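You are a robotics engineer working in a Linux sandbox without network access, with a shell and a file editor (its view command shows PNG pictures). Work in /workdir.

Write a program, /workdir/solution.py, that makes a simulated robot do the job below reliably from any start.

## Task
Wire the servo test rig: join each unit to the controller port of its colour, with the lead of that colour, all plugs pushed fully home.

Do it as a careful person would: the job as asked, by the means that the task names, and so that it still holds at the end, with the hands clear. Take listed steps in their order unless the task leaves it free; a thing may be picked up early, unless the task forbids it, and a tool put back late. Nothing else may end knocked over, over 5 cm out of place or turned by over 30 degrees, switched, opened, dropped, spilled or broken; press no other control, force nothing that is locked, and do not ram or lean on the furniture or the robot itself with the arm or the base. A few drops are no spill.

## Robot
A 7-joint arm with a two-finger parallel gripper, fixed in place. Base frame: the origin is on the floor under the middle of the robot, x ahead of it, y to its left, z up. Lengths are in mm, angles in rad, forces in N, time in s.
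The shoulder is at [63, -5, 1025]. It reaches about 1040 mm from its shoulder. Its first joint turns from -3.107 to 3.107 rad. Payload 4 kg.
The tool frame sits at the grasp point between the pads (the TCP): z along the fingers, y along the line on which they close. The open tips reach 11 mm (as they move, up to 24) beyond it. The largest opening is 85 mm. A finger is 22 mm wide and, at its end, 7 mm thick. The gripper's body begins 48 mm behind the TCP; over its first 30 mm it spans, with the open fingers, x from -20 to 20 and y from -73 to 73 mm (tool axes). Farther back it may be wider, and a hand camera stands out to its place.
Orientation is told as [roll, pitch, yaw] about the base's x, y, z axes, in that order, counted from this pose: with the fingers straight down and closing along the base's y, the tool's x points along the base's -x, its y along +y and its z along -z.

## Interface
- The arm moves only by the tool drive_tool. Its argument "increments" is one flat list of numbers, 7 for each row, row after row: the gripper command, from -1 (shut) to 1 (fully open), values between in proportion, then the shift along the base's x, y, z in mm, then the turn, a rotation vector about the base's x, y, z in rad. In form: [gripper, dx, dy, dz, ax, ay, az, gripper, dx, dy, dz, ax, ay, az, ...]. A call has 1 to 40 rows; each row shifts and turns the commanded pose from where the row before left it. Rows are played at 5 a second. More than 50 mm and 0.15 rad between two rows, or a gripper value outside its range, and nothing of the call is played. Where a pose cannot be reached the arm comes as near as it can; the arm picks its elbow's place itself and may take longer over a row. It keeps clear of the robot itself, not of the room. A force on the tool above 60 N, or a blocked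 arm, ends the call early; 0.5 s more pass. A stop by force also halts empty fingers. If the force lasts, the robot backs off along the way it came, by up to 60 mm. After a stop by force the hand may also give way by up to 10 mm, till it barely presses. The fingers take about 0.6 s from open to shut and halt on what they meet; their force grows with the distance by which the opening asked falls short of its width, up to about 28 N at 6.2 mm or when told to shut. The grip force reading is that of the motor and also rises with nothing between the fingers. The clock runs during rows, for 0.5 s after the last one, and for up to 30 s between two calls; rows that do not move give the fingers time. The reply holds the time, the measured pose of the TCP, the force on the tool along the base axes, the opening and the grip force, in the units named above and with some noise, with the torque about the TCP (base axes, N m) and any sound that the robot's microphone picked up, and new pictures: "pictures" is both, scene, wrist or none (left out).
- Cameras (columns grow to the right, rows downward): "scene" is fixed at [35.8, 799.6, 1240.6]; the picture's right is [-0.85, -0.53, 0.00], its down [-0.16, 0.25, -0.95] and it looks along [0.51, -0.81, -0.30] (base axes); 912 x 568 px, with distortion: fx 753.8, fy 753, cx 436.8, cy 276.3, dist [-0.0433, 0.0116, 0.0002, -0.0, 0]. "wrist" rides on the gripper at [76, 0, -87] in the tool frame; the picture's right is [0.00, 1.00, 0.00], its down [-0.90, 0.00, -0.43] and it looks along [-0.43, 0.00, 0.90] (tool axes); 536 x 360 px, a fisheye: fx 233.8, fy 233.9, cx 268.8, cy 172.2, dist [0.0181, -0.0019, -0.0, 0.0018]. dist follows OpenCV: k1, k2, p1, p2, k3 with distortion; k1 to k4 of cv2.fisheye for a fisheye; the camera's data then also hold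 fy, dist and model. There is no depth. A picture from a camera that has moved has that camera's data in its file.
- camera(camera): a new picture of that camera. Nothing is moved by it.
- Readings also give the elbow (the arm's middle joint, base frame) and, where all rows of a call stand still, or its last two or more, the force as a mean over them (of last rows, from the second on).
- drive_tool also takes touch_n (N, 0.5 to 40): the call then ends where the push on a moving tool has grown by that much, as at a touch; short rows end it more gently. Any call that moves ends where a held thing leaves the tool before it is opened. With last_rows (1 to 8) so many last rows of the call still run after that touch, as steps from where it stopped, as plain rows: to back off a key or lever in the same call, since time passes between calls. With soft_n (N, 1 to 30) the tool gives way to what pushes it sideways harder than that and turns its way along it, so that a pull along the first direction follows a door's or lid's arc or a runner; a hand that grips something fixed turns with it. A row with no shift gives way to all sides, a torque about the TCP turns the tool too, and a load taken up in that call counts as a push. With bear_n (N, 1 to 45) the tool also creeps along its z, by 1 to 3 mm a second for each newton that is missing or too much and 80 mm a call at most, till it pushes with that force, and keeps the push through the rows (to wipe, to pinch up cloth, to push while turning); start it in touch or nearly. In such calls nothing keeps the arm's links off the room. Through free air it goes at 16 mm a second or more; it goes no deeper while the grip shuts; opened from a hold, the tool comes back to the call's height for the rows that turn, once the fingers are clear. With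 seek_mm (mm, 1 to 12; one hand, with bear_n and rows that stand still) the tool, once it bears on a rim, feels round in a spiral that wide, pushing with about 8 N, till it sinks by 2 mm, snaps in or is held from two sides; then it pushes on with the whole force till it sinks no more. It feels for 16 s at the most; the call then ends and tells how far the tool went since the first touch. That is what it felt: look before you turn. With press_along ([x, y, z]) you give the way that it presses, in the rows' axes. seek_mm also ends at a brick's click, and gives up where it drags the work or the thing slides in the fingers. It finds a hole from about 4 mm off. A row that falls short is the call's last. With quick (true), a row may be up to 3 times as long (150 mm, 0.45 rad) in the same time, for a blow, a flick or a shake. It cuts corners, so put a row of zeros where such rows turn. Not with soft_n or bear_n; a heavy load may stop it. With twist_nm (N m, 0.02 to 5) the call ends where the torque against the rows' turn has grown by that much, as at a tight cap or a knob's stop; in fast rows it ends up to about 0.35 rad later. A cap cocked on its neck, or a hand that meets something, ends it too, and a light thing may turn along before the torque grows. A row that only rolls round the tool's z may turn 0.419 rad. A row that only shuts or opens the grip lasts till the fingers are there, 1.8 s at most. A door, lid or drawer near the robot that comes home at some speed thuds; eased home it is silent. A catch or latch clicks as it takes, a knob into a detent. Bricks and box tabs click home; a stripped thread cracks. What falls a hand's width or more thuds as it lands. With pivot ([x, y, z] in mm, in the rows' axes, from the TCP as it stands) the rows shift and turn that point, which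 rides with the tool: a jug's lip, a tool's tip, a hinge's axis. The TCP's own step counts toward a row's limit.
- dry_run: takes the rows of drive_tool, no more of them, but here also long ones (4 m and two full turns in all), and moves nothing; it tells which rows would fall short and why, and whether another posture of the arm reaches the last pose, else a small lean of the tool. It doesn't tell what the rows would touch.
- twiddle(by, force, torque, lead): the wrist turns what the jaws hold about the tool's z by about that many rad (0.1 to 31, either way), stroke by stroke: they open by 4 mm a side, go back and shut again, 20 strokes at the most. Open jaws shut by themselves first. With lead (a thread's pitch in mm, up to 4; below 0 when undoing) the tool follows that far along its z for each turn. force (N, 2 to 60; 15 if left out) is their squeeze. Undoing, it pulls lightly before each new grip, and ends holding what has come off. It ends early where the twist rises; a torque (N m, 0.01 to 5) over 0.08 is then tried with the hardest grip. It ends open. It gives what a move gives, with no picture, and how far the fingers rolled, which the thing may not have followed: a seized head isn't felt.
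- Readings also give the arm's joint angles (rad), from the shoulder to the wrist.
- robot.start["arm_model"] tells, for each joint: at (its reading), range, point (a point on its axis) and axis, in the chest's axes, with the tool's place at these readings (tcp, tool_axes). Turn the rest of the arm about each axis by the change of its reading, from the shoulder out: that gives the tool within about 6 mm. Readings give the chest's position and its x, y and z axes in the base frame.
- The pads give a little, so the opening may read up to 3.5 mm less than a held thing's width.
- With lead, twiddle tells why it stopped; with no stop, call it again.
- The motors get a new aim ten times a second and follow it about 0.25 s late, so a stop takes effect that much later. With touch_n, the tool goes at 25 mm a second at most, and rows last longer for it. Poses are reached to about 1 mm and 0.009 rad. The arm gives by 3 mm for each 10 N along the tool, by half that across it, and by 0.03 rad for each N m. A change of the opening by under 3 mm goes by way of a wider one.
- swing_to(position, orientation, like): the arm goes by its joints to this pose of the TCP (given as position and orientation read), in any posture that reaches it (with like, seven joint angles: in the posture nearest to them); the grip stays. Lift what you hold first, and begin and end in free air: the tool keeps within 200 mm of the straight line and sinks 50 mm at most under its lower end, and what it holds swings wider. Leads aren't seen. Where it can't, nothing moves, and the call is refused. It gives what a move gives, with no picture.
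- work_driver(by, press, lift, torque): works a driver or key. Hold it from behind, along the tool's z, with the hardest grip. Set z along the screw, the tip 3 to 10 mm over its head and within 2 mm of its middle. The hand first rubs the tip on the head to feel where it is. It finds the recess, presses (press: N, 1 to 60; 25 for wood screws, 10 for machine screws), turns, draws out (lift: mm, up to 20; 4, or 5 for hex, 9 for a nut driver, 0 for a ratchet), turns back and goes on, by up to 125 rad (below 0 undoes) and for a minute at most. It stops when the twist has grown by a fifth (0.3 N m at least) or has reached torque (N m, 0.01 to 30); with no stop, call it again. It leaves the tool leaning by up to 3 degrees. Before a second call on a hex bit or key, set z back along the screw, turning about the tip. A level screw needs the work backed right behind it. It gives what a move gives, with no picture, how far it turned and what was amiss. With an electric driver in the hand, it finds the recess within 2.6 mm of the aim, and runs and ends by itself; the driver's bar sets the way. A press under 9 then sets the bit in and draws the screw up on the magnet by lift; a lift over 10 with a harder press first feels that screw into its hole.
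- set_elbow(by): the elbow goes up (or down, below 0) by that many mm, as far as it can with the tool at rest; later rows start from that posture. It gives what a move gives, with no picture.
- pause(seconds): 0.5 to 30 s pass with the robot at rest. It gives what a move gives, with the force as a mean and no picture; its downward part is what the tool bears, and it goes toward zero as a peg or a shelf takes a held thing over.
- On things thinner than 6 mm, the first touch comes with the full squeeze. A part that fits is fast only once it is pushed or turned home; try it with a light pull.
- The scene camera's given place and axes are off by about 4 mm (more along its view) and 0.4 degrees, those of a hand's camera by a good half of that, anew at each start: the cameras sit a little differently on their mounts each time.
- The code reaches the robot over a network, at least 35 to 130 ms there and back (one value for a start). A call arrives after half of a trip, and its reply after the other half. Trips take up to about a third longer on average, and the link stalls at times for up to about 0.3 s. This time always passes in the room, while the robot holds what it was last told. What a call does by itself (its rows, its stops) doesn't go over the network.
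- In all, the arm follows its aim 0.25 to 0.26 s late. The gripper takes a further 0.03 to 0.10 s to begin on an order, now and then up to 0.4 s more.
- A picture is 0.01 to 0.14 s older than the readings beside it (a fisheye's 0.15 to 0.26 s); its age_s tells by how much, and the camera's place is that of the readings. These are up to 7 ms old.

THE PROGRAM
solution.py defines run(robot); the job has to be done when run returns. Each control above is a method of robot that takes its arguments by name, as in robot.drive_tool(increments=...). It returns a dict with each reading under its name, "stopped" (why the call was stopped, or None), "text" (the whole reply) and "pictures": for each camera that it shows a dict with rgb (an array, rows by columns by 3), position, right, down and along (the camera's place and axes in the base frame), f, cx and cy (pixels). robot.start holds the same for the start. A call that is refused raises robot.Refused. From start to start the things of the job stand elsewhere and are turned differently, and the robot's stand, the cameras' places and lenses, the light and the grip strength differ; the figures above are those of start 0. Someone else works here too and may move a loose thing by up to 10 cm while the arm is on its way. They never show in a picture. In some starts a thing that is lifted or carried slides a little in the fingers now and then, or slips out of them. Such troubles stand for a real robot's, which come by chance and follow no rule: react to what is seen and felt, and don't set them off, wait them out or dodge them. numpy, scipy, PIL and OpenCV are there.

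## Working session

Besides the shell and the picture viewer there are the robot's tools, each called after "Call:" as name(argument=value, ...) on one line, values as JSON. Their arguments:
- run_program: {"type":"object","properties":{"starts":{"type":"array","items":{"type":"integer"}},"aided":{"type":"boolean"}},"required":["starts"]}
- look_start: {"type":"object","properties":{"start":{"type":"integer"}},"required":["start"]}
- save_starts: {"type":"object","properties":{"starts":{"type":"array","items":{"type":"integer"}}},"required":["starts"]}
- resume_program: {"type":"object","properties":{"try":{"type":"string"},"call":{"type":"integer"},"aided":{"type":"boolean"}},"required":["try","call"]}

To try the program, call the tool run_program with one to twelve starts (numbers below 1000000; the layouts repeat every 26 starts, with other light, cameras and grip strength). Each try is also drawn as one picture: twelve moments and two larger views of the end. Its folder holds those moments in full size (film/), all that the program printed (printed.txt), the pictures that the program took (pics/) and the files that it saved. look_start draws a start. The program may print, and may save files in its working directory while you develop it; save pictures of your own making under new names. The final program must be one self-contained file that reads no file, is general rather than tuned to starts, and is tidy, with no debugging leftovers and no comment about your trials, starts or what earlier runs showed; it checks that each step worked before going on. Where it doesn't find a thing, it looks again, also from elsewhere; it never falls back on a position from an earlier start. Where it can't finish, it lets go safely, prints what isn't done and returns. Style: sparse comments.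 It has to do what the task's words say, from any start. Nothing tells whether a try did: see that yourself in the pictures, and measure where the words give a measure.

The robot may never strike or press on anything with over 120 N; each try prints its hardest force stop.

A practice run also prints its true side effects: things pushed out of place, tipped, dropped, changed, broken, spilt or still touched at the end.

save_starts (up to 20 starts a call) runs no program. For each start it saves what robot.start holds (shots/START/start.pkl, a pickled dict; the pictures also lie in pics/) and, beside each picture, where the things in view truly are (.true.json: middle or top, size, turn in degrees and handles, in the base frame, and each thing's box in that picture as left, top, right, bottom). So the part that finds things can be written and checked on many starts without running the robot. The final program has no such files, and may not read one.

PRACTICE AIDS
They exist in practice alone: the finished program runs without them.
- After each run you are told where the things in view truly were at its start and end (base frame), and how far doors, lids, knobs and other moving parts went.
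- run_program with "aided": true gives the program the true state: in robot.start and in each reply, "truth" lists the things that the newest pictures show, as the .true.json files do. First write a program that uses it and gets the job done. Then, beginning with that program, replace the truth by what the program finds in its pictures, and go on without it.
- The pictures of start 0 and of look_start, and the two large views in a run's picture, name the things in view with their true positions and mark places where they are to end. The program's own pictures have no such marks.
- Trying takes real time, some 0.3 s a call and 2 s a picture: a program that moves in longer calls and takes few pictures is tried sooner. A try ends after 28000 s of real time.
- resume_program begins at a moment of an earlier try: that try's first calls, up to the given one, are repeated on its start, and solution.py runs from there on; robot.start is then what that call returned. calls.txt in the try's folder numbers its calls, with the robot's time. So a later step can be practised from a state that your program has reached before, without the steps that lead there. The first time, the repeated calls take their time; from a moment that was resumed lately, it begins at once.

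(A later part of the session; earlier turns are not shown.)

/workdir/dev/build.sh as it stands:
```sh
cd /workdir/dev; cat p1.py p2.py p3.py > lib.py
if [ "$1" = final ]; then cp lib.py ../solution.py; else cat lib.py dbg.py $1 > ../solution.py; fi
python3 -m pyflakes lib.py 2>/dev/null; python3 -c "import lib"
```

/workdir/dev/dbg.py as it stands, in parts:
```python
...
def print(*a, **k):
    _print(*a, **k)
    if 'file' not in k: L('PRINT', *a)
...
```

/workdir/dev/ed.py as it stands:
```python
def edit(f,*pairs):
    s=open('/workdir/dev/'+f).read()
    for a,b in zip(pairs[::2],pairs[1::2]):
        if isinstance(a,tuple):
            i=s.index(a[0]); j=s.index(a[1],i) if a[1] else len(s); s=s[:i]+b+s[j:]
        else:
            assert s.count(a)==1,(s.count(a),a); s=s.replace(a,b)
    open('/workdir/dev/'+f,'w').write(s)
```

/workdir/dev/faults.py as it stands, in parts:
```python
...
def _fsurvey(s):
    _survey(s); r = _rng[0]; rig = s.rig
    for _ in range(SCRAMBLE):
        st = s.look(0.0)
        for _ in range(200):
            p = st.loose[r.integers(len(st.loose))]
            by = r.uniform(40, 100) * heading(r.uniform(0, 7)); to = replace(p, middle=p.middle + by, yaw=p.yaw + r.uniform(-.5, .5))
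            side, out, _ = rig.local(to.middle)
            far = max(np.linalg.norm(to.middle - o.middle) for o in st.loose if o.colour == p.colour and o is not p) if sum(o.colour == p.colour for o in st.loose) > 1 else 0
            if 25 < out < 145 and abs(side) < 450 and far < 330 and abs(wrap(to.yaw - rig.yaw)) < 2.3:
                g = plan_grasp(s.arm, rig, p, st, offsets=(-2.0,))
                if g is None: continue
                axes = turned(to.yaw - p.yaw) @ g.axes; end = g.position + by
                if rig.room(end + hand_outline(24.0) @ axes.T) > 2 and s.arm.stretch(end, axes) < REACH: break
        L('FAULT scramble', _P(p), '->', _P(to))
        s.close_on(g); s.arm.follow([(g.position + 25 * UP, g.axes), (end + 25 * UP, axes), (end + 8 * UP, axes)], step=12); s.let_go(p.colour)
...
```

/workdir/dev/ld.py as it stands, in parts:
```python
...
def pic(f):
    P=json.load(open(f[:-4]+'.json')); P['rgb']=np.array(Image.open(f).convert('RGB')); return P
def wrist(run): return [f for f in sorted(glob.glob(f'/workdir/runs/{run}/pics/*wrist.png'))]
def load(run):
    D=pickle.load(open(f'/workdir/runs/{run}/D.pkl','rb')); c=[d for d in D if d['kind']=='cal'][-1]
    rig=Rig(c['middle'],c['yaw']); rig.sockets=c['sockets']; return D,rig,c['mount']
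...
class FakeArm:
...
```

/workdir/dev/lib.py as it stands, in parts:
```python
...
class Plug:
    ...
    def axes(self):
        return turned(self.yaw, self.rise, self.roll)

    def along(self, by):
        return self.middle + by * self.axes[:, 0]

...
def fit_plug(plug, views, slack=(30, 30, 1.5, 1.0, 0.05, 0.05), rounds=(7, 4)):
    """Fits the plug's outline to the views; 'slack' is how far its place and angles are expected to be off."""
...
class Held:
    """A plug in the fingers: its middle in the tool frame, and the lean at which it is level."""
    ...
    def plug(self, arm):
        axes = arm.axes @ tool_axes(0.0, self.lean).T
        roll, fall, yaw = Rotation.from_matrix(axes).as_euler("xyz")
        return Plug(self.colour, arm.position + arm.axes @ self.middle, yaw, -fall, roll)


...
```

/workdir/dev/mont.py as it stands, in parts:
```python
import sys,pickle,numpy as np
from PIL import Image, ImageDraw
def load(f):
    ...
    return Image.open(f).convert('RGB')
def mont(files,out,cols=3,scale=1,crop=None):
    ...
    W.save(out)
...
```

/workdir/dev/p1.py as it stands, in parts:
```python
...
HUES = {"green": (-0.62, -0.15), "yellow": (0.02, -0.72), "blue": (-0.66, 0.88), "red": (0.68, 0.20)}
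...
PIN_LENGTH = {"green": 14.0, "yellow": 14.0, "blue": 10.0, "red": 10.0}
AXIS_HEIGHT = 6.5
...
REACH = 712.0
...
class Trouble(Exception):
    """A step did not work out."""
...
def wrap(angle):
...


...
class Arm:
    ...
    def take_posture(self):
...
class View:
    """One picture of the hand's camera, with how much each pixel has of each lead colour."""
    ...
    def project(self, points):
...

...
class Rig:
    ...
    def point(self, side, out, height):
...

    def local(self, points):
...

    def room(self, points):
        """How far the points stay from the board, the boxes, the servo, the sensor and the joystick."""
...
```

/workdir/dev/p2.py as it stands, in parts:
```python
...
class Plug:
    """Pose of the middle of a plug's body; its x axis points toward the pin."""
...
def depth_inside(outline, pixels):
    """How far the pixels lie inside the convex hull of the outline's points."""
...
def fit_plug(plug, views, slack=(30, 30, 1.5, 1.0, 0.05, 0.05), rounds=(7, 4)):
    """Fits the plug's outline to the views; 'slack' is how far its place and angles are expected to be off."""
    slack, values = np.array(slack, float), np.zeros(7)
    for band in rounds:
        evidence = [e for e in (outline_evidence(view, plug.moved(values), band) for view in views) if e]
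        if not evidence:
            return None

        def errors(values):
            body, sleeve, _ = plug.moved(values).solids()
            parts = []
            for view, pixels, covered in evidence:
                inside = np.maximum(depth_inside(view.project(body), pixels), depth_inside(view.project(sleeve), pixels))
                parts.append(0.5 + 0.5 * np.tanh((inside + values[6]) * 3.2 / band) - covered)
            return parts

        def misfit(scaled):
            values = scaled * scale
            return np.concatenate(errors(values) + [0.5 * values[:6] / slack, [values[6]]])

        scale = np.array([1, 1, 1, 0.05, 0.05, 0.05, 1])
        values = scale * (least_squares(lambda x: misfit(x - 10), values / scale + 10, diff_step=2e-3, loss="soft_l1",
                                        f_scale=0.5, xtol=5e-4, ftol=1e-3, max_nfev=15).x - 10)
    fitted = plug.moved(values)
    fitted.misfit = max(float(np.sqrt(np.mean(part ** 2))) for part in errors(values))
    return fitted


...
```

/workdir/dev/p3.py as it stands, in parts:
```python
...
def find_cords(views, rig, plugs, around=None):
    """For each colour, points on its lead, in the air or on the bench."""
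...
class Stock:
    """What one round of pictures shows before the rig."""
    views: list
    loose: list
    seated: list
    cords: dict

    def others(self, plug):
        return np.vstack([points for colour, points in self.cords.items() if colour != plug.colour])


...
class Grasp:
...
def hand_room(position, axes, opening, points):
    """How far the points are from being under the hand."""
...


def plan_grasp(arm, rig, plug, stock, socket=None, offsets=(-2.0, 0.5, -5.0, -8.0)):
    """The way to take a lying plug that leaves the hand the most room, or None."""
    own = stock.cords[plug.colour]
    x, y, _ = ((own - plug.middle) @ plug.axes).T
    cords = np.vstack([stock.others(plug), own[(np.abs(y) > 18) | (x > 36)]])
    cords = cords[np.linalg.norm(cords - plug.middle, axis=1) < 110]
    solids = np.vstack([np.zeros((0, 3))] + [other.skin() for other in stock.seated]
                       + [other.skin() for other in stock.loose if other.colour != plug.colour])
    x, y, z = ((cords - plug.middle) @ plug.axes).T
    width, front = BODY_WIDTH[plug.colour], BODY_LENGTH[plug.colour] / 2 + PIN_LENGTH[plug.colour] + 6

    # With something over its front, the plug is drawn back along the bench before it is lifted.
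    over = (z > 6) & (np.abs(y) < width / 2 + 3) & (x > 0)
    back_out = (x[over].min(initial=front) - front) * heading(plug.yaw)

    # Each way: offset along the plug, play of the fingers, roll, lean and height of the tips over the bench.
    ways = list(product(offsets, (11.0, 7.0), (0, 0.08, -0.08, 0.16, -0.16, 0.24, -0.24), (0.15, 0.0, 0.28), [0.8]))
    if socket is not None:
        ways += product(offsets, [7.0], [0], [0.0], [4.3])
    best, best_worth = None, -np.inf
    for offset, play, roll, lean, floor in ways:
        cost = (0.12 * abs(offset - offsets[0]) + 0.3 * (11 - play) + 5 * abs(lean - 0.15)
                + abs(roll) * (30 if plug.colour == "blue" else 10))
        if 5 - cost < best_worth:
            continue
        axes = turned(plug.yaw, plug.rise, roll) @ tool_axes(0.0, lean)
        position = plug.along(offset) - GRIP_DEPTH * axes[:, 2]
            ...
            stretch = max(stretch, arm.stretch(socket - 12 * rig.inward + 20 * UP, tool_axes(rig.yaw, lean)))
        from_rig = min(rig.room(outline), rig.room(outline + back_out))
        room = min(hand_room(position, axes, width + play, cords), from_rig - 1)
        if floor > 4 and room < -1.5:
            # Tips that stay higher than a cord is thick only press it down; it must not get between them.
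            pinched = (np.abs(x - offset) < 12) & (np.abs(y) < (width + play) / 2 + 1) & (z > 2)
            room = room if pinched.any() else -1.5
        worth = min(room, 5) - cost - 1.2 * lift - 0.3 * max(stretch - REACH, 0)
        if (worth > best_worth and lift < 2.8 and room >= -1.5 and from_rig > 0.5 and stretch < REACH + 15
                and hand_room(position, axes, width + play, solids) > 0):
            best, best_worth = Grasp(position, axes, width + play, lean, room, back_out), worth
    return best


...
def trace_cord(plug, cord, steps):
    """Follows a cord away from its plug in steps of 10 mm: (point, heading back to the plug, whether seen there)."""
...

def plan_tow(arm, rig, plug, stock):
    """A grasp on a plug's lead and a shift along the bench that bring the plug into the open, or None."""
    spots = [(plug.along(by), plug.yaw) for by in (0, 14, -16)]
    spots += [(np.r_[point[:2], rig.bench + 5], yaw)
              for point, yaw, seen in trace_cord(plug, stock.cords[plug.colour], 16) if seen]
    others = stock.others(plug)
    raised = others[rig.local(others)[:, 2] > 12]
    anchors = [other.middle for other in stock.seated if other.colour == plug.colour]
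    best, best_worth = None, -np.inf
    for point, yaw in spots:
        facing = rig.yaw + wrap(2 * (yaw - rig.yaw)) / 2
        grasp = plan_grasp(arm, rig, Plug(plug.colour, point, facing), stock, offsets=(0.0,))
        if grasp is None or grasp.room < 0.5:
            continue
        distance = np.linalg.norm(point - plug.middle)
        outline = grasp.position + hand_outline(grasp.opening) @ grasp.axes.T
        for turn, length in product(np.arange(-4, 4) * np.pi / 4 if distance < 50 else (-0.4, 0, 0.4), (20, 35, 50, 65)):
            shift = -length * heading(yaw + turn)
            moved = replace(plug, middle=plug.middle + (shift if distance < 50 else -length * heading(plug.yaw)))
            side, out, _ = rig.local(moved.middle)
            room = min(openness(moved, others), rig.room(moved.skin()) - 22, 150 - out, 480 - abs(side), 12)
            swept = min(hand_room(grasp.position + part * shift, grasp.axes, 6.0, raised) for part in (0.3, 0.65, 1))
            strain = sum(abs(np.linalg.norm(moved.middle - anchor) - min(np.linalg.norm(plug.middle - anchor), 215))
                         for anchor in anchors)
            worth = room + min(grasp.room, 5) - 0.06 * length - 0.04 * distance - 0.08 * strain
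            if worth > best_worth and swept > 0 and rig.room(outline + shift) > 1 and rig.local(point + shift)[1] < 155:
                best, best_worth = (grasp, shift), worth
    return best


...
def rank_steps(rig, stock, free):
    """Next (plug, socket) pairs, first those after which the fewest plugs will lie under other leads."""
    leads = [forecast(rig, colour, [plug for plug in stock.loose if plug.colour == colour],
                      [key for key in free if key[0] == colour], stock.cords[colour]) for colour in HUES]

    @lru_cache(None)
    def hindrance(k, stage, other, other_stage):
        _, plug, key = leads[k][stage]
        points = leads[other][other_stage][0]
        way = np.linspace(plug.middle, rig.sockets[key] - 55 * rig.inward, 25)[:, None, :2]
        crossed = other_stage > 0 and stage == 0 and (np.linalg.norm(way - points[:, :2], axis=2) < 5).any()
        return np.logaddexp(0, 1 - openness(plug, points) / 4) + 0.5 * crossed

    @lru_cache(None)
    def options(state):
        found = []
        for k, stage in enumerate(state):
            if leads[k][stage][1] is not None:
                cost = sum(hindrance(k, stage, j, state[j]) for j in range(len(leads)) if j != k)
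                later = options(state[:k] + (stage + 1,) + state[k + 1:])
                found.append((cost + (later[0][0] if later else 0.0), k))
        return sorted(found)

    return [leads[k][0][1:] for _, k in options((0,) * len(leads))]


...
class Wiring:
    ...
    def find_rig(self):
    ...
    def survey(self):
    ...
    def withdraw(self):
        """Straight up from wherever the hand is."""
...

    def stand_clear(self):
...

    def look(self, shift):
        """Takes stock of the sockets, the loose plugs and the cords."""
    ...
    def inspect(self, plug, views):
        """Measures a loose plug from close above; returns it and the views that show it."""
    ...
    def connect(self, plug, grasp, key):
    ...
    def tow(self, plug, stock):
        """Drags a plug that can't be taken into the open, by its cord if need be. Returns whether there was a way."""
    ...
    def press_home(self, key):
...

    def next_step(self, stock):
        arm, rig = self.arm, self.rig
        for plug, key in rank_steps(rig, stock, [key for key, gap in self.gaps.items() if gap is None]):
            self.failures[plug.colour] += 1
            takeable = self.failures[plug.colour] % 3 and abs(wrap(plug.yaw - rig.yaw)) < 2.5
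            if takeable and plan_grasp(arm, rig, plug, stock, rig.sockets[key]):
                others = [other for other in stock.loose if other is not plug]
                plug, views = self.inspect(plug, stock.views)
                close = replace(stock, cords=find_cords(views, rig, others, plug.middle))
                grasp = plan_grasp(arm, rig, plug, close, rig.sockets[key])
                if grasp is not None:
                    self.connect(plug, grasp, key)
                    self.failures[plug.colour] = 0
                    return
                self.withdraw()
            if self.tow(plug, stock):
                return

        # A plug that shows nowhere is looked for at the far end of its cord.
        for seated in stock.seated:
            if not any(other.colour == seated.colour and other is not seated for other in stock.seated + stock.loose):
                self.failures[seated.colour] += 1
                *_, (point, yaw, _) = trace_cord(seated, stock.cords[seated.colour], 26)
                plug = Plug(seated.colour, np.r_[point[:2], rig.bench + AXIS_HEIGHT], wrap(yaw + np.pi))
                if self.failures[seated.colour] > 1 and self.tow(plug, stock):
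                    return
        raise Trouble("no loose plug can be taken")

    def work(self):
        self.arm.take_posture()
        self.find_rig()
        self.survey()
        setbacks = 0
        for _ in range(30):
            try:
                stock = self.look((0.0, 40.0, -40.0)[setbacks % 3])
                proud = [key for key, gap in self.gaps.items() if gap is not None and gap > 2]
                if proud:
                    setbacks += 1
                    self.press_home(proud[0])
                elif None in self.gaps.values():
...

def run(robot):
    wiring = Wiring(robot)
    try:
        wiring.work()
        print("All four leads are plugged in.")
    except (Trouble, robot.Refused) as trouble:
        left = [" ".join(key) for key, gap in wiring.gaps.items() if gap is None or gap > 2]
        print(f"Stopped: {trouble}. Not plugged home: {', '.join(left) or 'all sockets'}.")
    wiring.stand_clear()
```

View /tmp/a.png

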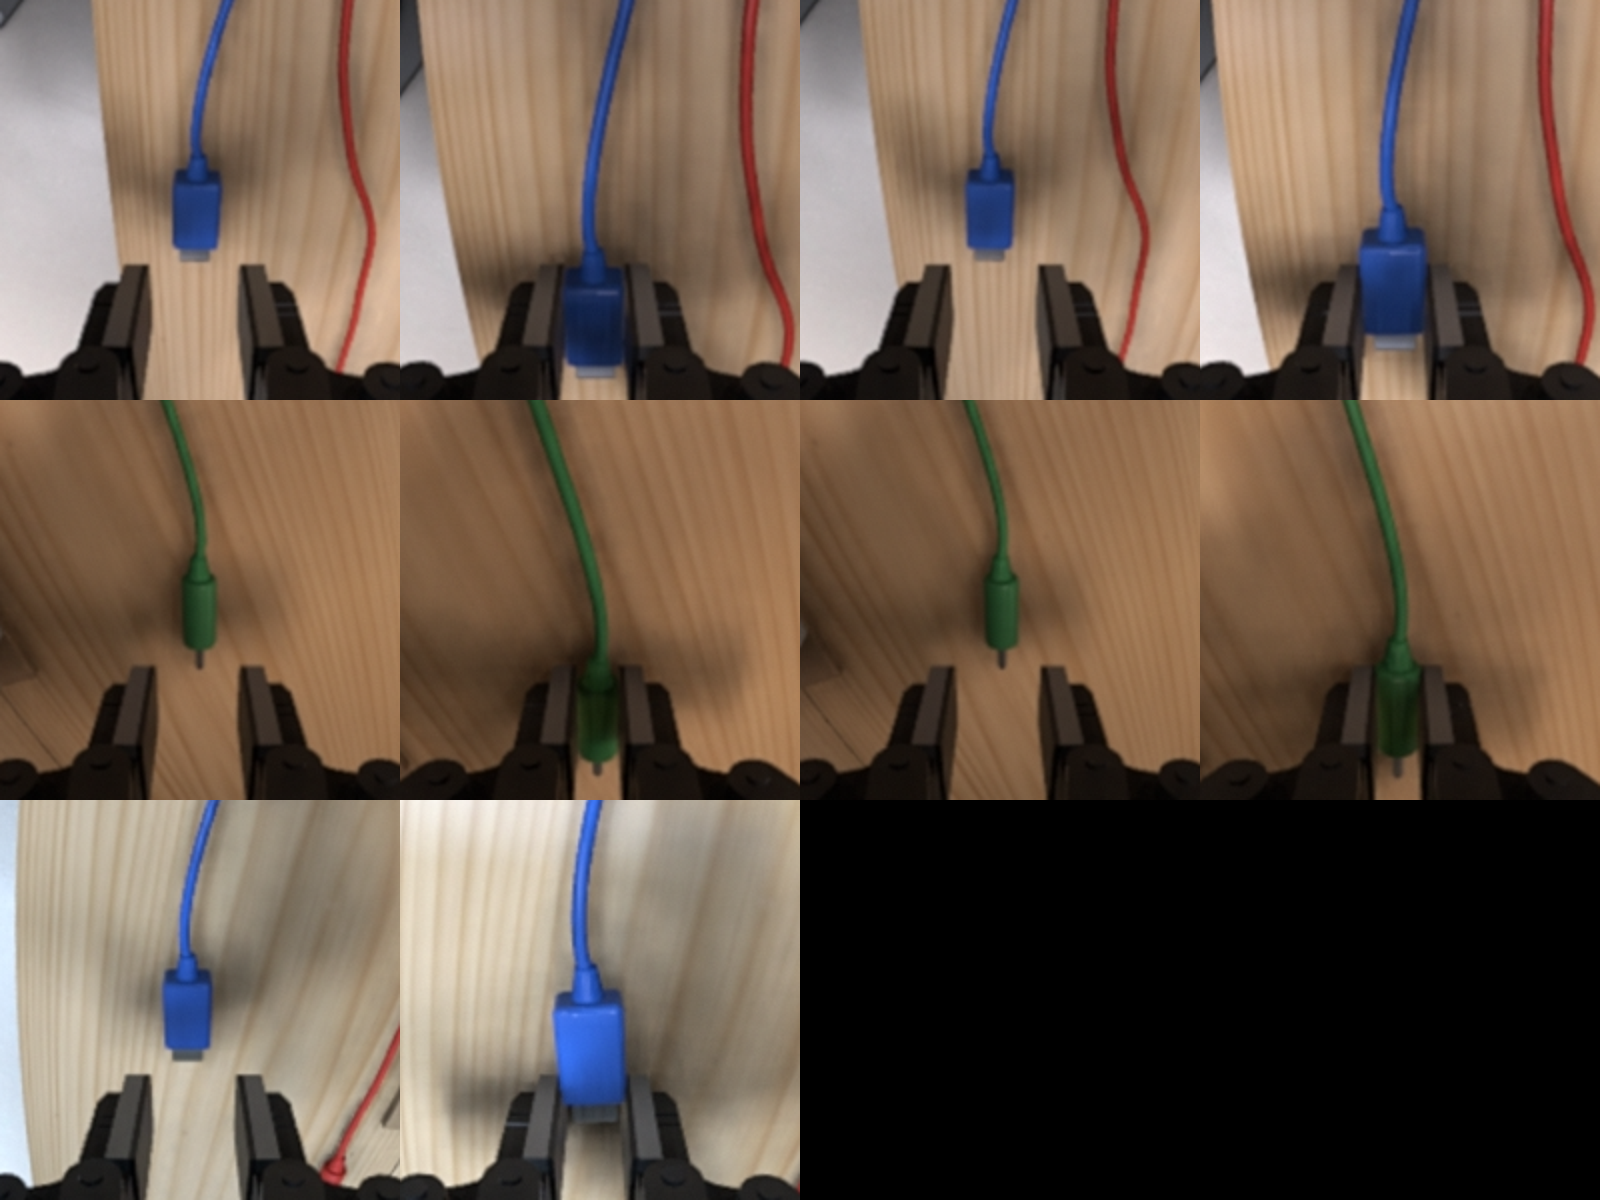

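```bash
cd /workdir/dev; cat > hv.py <<'E'
from ld import *
import sys
from multiprocessing import Pool
def one(r):
    r=r.split('/')[-1]; out=[]
    try: D,rig,m=load(r)
    except Exception: return out
    wood=View(pic(wrist(r)[1]),m).wood
    for d in D:
        if d['kind']!='held': continue
        class A: position=d['p']; axes=d['R']
        e=Held(**d['held']).plug(A); v=View(d['pic'],m,85.,wood)
        s=fit_plug(e,[v],slack=(30,3,.01,.01,.001,.001),rounds=(10,6,4))
        T=[t for t in d['truth'] if t['name'].startswith(e.colour)]
        err=min((e.axes.T@(t['centre']-e.along((PIN_LENGTH[e.colour]-8)/2)) for t in T),key=np.linalg.norm) if T else np.full(3,99.)
        out.append((r,d['t'],e.colour,err,None if s is None else (s.middle-e.middle)@e.axes[:,0],None if s is None else s.misfit))
    return out
if __name__=='__main__':
    R=sum(Pool(4).map(one,sum((sorted(glob.glob(f'/workdir/runs/{k}_*')) for k in sys.argv[1:]),[])),[])
    good=[r for r in R if np.abs(r[3]).max()<4]
    for c in HUES:
        G=[r for r in good if r[2]==c]; M=[r[5] or 9 for r in G]; E=[r[4]-r[3][0] for r in G if r[5]]
        print(c,len(G),'misfit',np.percentile(M,[50,90,100]).round(2).tolist(),'err',np.round([np.mean(E),np.std(E),np.abs(E).max()],2).tolist())
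    for r in sorted(good,key=lambda r:-(r[5] or 9))[:5]: print(r[0],round(r[1]),r[2],r[3],r[4] and round(r[4],1),r[5] and round(r[5],2))
    print('bad:',[(r[2][0],r[3].round(0).tolist(),r[4] and round(float(r[4]),1),r[5] and round(r[5],2)) for r in R if np.abs(r[3]).max()>=4])
E
nproc; python3 hv.py 009 010 011; python3 - <<'E'
from ld import *
D,rig,m=load('011_start100004'); wood=View(pic(wrist('011_start100004')[1]),m).wood; ims=[]
for d in D:
    if d['kind']=='held' and 830<d['t']<880:
        v=View(d['pic'],m,85.,wood); ims+=[(v.rgb[140:260,230:310]*2.0).clip(0,255).astype('u1'),np.dstack([v.open_to['green']*60,(v.maps['green']*190).astype('u1'),v.clear*0])[140:260,230:310].copy()]
        l=np.log(v.rgb[200:215,264:274].reshape(-1,3).mean(0)+8); print(wood,v.rgb[200:215,264:274].mean((0,1)),l[0]-l[1],l[2]-l[1])
mont(ims,'/tmp/a.png',4,4)
E
```

```text
2
green 125 misfit [0.11, 0.14, 0.22] err [0.0, 0.53, 1.29]
yellow 133 misfit [0.12, 0.15, 0.18] err [-0.42, 0.59, 2.48]
blue 122 misfit [0.16, 0.2, 0.22] err [0.83, 0.62, 2.23]
red 123 misfit [0.1, 0.15, 0.21] err [0.3, 0.62, 2.8]
009_start7 332 blue [ 0.  0. -0.] 1.9 0.22
011_start100007 205 green [ 0.4 -0.1 -0.1] -0.8 0.22
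010_start22 128 blue [-0.2  0.4  0.2] 1.0 0.22
011_start100003 165 blue [-1.1 -0.2  0.4] -0.7 0.22
010_start22 248 blue [-0.3 -0.6 -0.4] 1.2 0.22
bad: [('g', [4.0, 17.0, -22.0], -10.4, 0.12), ('y', [13.0, 88.0, -23.0], -0.1, 0.04), ('b', [-3.0, 19.0, -23.0], 2.0, 0.21), ('b', [-9.0, 0.0, 0.0], -8.3, 0.16), ('y', [-76.0, 48.0, -24.0], 1.2, 0.02), ('y', [-17.0, 40.0, -25.0], -0.9, 0.03), ('r', [-7.0, 31.0, -24.0], 0.4, 0.04), ('y', [-29.0, -10.0, -24.0], 0.5, 0.03), ('g', [-2.0, -42.0, -25.0], -0.1, 0.25), ('g', [-5.0, -47.0, -24.0], 1.0, 0.02), ('y', [-48.0, -0.0, -22.0], 0.2, 0.03), ('b', [-23.0, -0.0, 1.0], -22.5, 0.15)]
[ 0.3 -0.3] [19.1 32.4 12.4] -0.40118456156552496 -0.6828065057336556
[ 0.3 -0.3] [27.6 43.8 21.9] -0.3749743614709744 -0.5479373368834226
```

View /tmp/a.png

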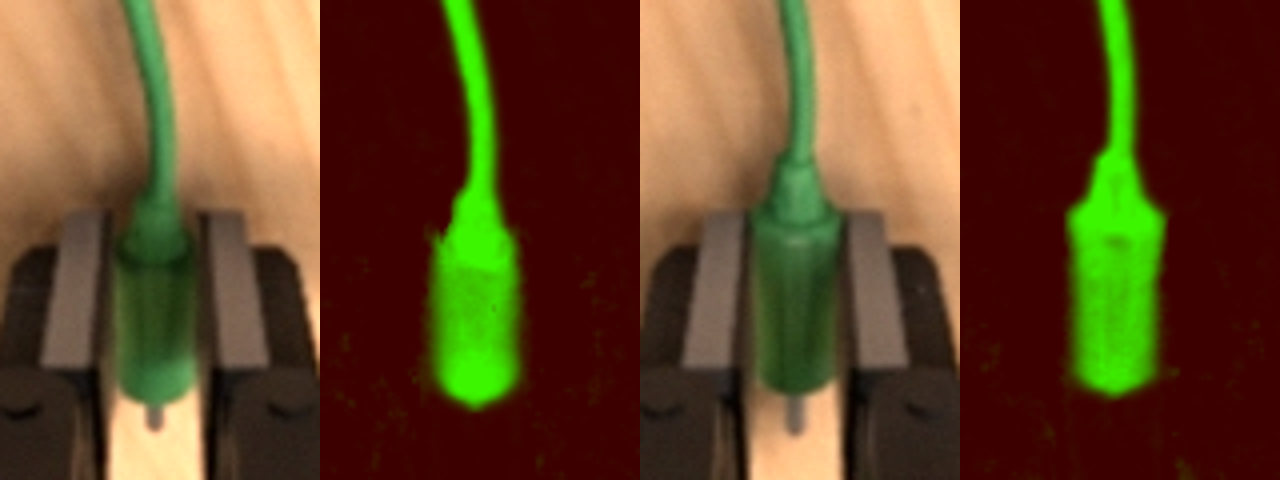

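```bash
cd /workdir/dev; python3 - <<'E'
from ed import edit
edit('p2.py','''    fitted.misfit = max(float(np.sqrt(np.mean(part ** 2))) for part in errors(values))
''','''    fitted.misfit = max(0.1 * abs(values[6]), *(np.sqrt(np.mean(part ** 2)) for part in errors(values)))
''',
'''    """Fits the plug's outline to the views; 'slack' is how far its place and angles are expected to be off."""
''','''    """Fits the plug's outline to the views; 'slack' is how far its place and angles are expected to be off.

    The seventh value that is fitted swells the outline by so many pixels, for blur.
    """
''',
'''                inside = np.maximum(depth_inside(view.project(body), pixels), depth_inside(view.project(sleeve), pixels))
''','''                inside = np.maximum(*(depth_inside(view.project(solid), pixels) for solid in (body, sleeve)))
''')
edit('p3.py',
'''    seated: list
    cords: dict
''','''    seated: list
    cords: dict
    nudge: float = 0.0  # how far the fingers may come down on other cords
''',
'''def plan_grasp(arm, rig, plug, stock, socket=None, offsets=(-2.0, 0.5, -5.0, -8.0)):
    """The way to take a lying plug that leaves the hand the most room, or None."""
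''','''def plan_grasp(arm, rig, plug, stock, socket=None, on_body=True):
    """The way to take a lying plug, or a spot of its lead, that leaves the hand the most room; None if none does."""
    offsets, least_room = ((-2.0, 0.5, -5.0, -8.0), -1.5) if on_body else ((0.0,), 0.5)
''',
'''    if socket is not None:
        ways += product''','''    if on_body:
        ways += product''',
'''        if (worth > best_worth and lift < 2.8 and room >= -1.5 and from_rig > 0.5 and stretch < REACH + 15
                and hand_room(position, axes, width + play, solids) > 0):''',
'''        if (worth > best_worth and lift < 2.8 and room >= least_room - stock.nudge and from_rig > 0.5
                and stretch < REACH + 15 and hand_room(position, axes, width + play, solids) > 0):''',
'''        grasp = plan_grasp(arm, rig, Plug(plug.colour, point, facing), stock, offsets=(0.0,))
        if grasp is None or grasp.room < 0.5:
            continue
        distance = np.linalg.norm(point - plug.middle)
''','''        distance = np.linalg.norm(point - plug.middle)
        grasp = plan_grasp(arm, rig, Plug(plug.colour, point, facing), stock, on_body=distance < 1)
        if grasp is None:
            continue
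''',
'''        for turn, length in product(np.arange(-4, 4) * np.pi / 4 if distance < 50 else (-0.4, 0, 0.4), (20, 35, 50, 65)):
''','''        turns = np.arange(-4, 4) * np.pi / 4 if distance < 50 else (-0.4, 0, 0.4)
        for turn, length in product(turns, (20, 35, 50, 65)):
''',
'''            if worth > best_worth and swept > 0 and rig.room(outline + shift) > 1 and rig.local(point + shift)[1] < 155:
''','''            if (worth > best_worth and swept > -stock.nudge and rig.room(outline + shift) > 1
                    and rig.local(point + shift)[1] < 155):
''',
'''    return [leads[k][0][1:] for _, k in options((0,) * len(leads))]
''','''    steps = [leads[k][0][1:] for _, k in options((0,) * len(leads))]
    return steps + [(other, (plug.colour, "unit")) for plug, _ in steps for other in stock.loose
                    if other.colour == plug.colour and other is not plug]
''',
('''    def next_step(self, stock):''','''def run(robot)'''),
'''    def next_step(self, stock):
        """Plugs in one plug or moves one into the open. Returns whether there was any way to do either."""
        arm, rig = self.arm, self.rig
        for plug, key in rank_steps(rig, stock, [key for key, gap in self.gaps.items() if gap is None]):
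            takeable = self.failures[plug.colour] < 2 and abs(wrap(plug.yaw - rig.yaw)) < 2.5
            if takeable and plan_grasp(arm, rig, plug, stock, rig.sockets[key]):
                self.failures[plug.colour] += 1
                others = [other for other in stock.loose if other is not plug]
                plug, views = self.inspect(plug, stock.views)
                close = replace(stock, cords=find_cords(views, rig, others, plug.middle))
                grasp = plan_grasp(arm, rig, plug, close, rig.sockets[key])
                if grasp is not None:
                    self.connect(plug, grasp, key)
                    self.failures[plug.colour] = 0
                    return True
                self.withdraw()
            self.failures[plug.colour] = 0
            if self.tow(plug, stock):
                return True
        return stock.nudge > 0 and any(self.tow(plug, stock) for plug in unseen_plugs(rig, stock))

    def work(self):
        self.arm.take_posture()
        self.find_rig()
        self.survey()
        setbacks = stuck = 0
        for _ in range(36):
            try:
                stock = self.look((0.0, 40.0, -40.0)[setbacks % 3])
                proud = [key for key, gap in self.gaps.items() if gap is not None and gap > 2]
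                if proud:
                    setbacks += 1
                    self.press_home(proud[0])
                elif None not in self.gaps.values():
                    return
                elif self.next_step(replace(stock, nudge=4.0 * stuck)):
                    stuck = 0
                else:
                    stuck += 1
                    raise Trouble("no loose plug can be taken")
            except Trouble as trouble:
                print(trouble)
                setbacks += 1
                self.withdraw()
                if stuck > 6:
                    raise
        raise Trouble("too many setbacks")


''',
'''def plan_tow(''','''def unseen_plugs(rig, stock):
    """For leads with one plug seated and the other not in sight, a plug at the far end of the cord."""
    for seated in stock.seated:
        if sum(other.colour == seated.colour for other in stock.seated + stock.loose) == 1:
            *_, (point, yaw, _) = trace_cord(seated, stock.cords[seated.colour], 26)
            yield Plug(seated.colour, np.r_[point[:2], rig.bench + AXIS_HEIGHT], wrap(yaw + np.pi))


def plan_tow(''')
edit('faults.py',"plan_grasp(s.arm, rig, p, st, offsets=(-2.0,))","plan_grasp(s.arm, rig, p, st, on_body=True)")
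E
sh build.sh; python3 hv.py 009 010 011; python3 - <<'E'
from ld import *
for run,ks in (('011_start100006',[-1]),('009_start6',[4,5,6])):
  D,rig,m=load(run)
  for k in ks:
    d=[d for d in D if d['kind']=='look'][k]; st=stock(d,rig,m); st.cords=find_cords(st.views,rig,st.loose)
    for nudge in (0,4):
      st.nudge=nudge
      for p,key in rank_steps(rig,st,[k for k,g in d['gaps'].items() if g is None]):
        g=plan_grasp(FakeArm(),rig,p,st,rig.sockets[key]); t=plan_tow(FakeArm(),rig,p,st)
        print(run,round(d['t']),nudge,key,rig.local(p.middle),g and round(g.room,1),t and (rig.local(t[0].position),round(t[0].room,1),rig.local(rig.middle+t[1])[:2]))
E
```

```text
green 125 misfit [0.11, 0.14, 0.22] err [0.0, 0.53, 1.29]
yellow 133 misfit [0.12, 0.15, 0.18] err [-0.42, 0.59, 2.48]
blue 122 misfit [0.16, 0.2, 0.22] err [0.83, 0.62, 2.23]
red 123 misfit [0.1, 0.15, 0.21] err [0.3, 0.62, 2.8]
009_start7 332 blue [ 0.  0. -0.] 1.9 0.22
011_start100007 205 green [ 0.4 -0.1 -0.1] -0.8 0.22
010_start22 128 blue [-0.2  0.4  0.2] 1.0 0.22
011_start100003 165 blue [-1.1 -0.2  0.4] -0.7 0.22
010_start22 248 blue [-0.3 -0.6 -0.4] 1.2 0.22
bad: [('g', [4.0, 17.0, -22.0], -10.4, np.float64(0.29)), ('y', [13.0, 88.0, -23.0], -0.1, np.float64(0.54)), ('b', [-3.0, 19.0, -23.0], 2.0, np.float64(0.54)), ('b', [-9.0, 0.0, 0.0], -8.3, np.float64(0.16)), ('y', [-76.0, 48.0, -24.0], 1.2, np.float64(0.54)), ('y', [-17.0, 40.0, -25.0], -0.9, np.float64(0.54)), ('r', [-7.0, 31.0, -24.0], 0.4, np.float64(0.54)), ('y', [-29.0, -10.0, -24.0], 0.5, np.float64(0.54)), ('g', [-2.0, -42.0, -25.0], -0.1, np.float64(0.53)), ('g', [-5.0, -47.0, -24.0], 1.0, np.float64(0.54)), ('y', [-48.0, -0.0, -22.0], 0.2, np.float64(0.54)), ('b', [-23.0, -0.0, 1.0], -22.5, np.float64(0.15))]
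011_start100006 806 0 ('blue', 'port') [-97.  107.    6.5] None None
011_start100006 806 0 ('red', 'unit') [-293.    84.     6.5] None (array([-291.1,   84.7,   28.6]), -1.5, array([ 12. , -32.9]))
011_start100006 806 0 ('blue', 'unit') [-393.   108.     6.5] 61.3 (array([-395. ,  109.6,   26.7]), np.float64(24.3), array([-20.,   0.]))
011_start100006 806 4 ('blue', 'port') [-97.  107.    6.5] None None
011_start100006 806 4 ('red', 'unit') [-293.    84.     6.5] -4.0 (array([-291.1,   84.7,   28.6]), -1.5, array([ 12. , -32.9]))
011_start100006 806 4 ('blue', 'unit') [-393.   108.     6.5] 61.3 (array([-395. ,  109.6,   26.7]), np.float64(24.3), array([-20.,   0.]))
009_start6 253 0 ('yellow', 'unit') [262.   69.    6.5] None (array([103.8,  87.5,  25.1]), np.float64(2.6), array([-29. ,  19.7]))
009_start6 253 0 ('red', 'unit') [-295.    53.     6.5] 8.7 (array([-293.1,   53.7,   26. ]), np.float64(8.7), array([18.8,  6.8]))
009_start6 253 0 ('green', 'port') [49.  92.   6.5] None None
009_start6 253 0 ('green', 'unit') [334.   32.    6.5] 11.4 (array([332.1,  32.7,  26. ]), np.float64(11.4), array([18.1,  8.5]))
009_start6 253 4 ('yellow', 'unit') [262.   69.    6.5] None (array([103.8,  87.5,  25.1]), np.float64(2.6), array([-29. ,  19.7]))
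009_start6 253 4 ('red', 'unit') [-295.    53.     6.5] 8.7 (array([-293.1,   53.7,   26. ]), np.float64(8.7), array([18.8,  6.8]))
009_start6 253 4 ('green', 'port') [49.  92.   6.5] None None
009_start6 253 4 ('green', 'unit') [334.   32.    6.5] 11.4 (array([332.1,  32.7,  26. ]), np.float64(11.4), array([18.1,  8.5]))
009_start6 301 0 ('yellow', 'unit') [263.   68.    6.5] None None
009_start6 301 0 ('green', 'port') [49.  92.   6.5] None None
009_start6 301 0 ('green', 'unit') [334.   32.    6.5] 11.4 (array([332.1,  32.7,  26. ]), np.float64(11.4), array([18.1,  8.5]))
009_start6 301 4 ('yellow', 'unit') [263.   68.    6.5] None (array([111.9,  85.5,  26.5]), np.float64(-0.7), array([-16.7,  11. ]))
009_start6 301 4 ('green', 'port') [49.  92.   6.5] None None
009_start6 301 4 ('green', 'unit') [334.   32.    6.5] 11.4 (array([332.1,  32.7,  26. ]), np.float64(11.4), array([18.1,  8.5]))
009_start6 348 0 ('green', 'port') [38.  96.   6.5] -1.5 (array([39.7, 97. , 28.6]), -1.5, array([ 5.2, 19.3]))
009_start6 348 0 ('yellow', 'unit') [261.   69.    6.5] 1.4 (array([274.8,  66.6,  26. ]), np.float64(9.1), array([19.7, -3.5]))
009_start6 348 4 ('green', 'port') [38.  96.   6.5] -1.5 (array([39.7, 97. , 28.6]), -1.5, array([ 5.2, 19.3]))
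009_start6 348 4 ('yellow', 'unit') [261.   69.    6.5] 1.4 (array([274.8,  66.6,  26. ]), np.float64(9.1), array([19.7, -3.5]))
```

```bash
cd /workdir/dev; python3 - <<'E'
from ed import edit
edit('p3.py',
('''    def next_step(self, stock):''','''            takeable ='''),
'''    def next_step(self, stock, idle):
        """Plugs in one plug or moves one into the open. After rounds without progress, other plugs come first."""
        arm, rig = self.arm, self.rig
        stock.nudge = 3.0 * max(idle - 2, 0)
        steps = rank_steps(rig, stock, [key for key, gap in self.gaps.items() if gap is None])
        first = idle // 4 % max(len(steps), 1)
        for plug, key in steps[first:] + steps[:first]:
''',
('''                    self.failures[plug.colour] = 0
                    return True''',None),
'''                    self.failures[plug.colour] = 0
                    return
                self.withdraw()
            self.failures[plug.colour] = 0
            if self.tow(plug, stock):
                return
        if idle < 2 or not any(self.tow(plug, stock) for plug in unseen_plugs(rig, stock)):
            raise Trouble("no loose plug can be taken")

    def undone(self):
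        return [key for key in product(HUES, ("port", "unit")) if self.gaps.get(key) is None or self.gaps[key] > 2]

    def work(self):
        self.arm.take_posture()
        self.find_rig()
        self.survey()
        fewest, idle = np.inf, 0
        while idle < 16:
            idle += 1
            try:
                stock = self.look((-40.0, 0.0, 40.0)[idle % 3])
                undone = self.undone()
                if not undone:
                    return
                if len(undone) < fewest:
                    fewest, idle = len(undone), 0
                proud = [key for key in undone if self.gaps[key] is not None]
                if proud and (idle < 3 or len(proud) == len(undone)):
                    self.press_home(proud[idle % len(proud)])
                else:
                    self.next_step(stock, idle)
            except (Trouble, self.arm.robot.Refused) as trouble:
                print(trouble)
                self.withdraw()
        raise Trouble("the work makes no more progress")


def run(robot):
    wiring = Wiring(robot)
    try:
        wiring.work()
        print("All four leads are plugged in.")
    except (Trouble, robot.Refused) as trouble:
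        print(f"Stopped: {trouble}. Not plugged home: {', '.join(' '.join(key) for key in wiring.undone())}.")
    finally:
        wiring.stand_clear()
''')
E
sh build.sh
```

```text
(no output)
```

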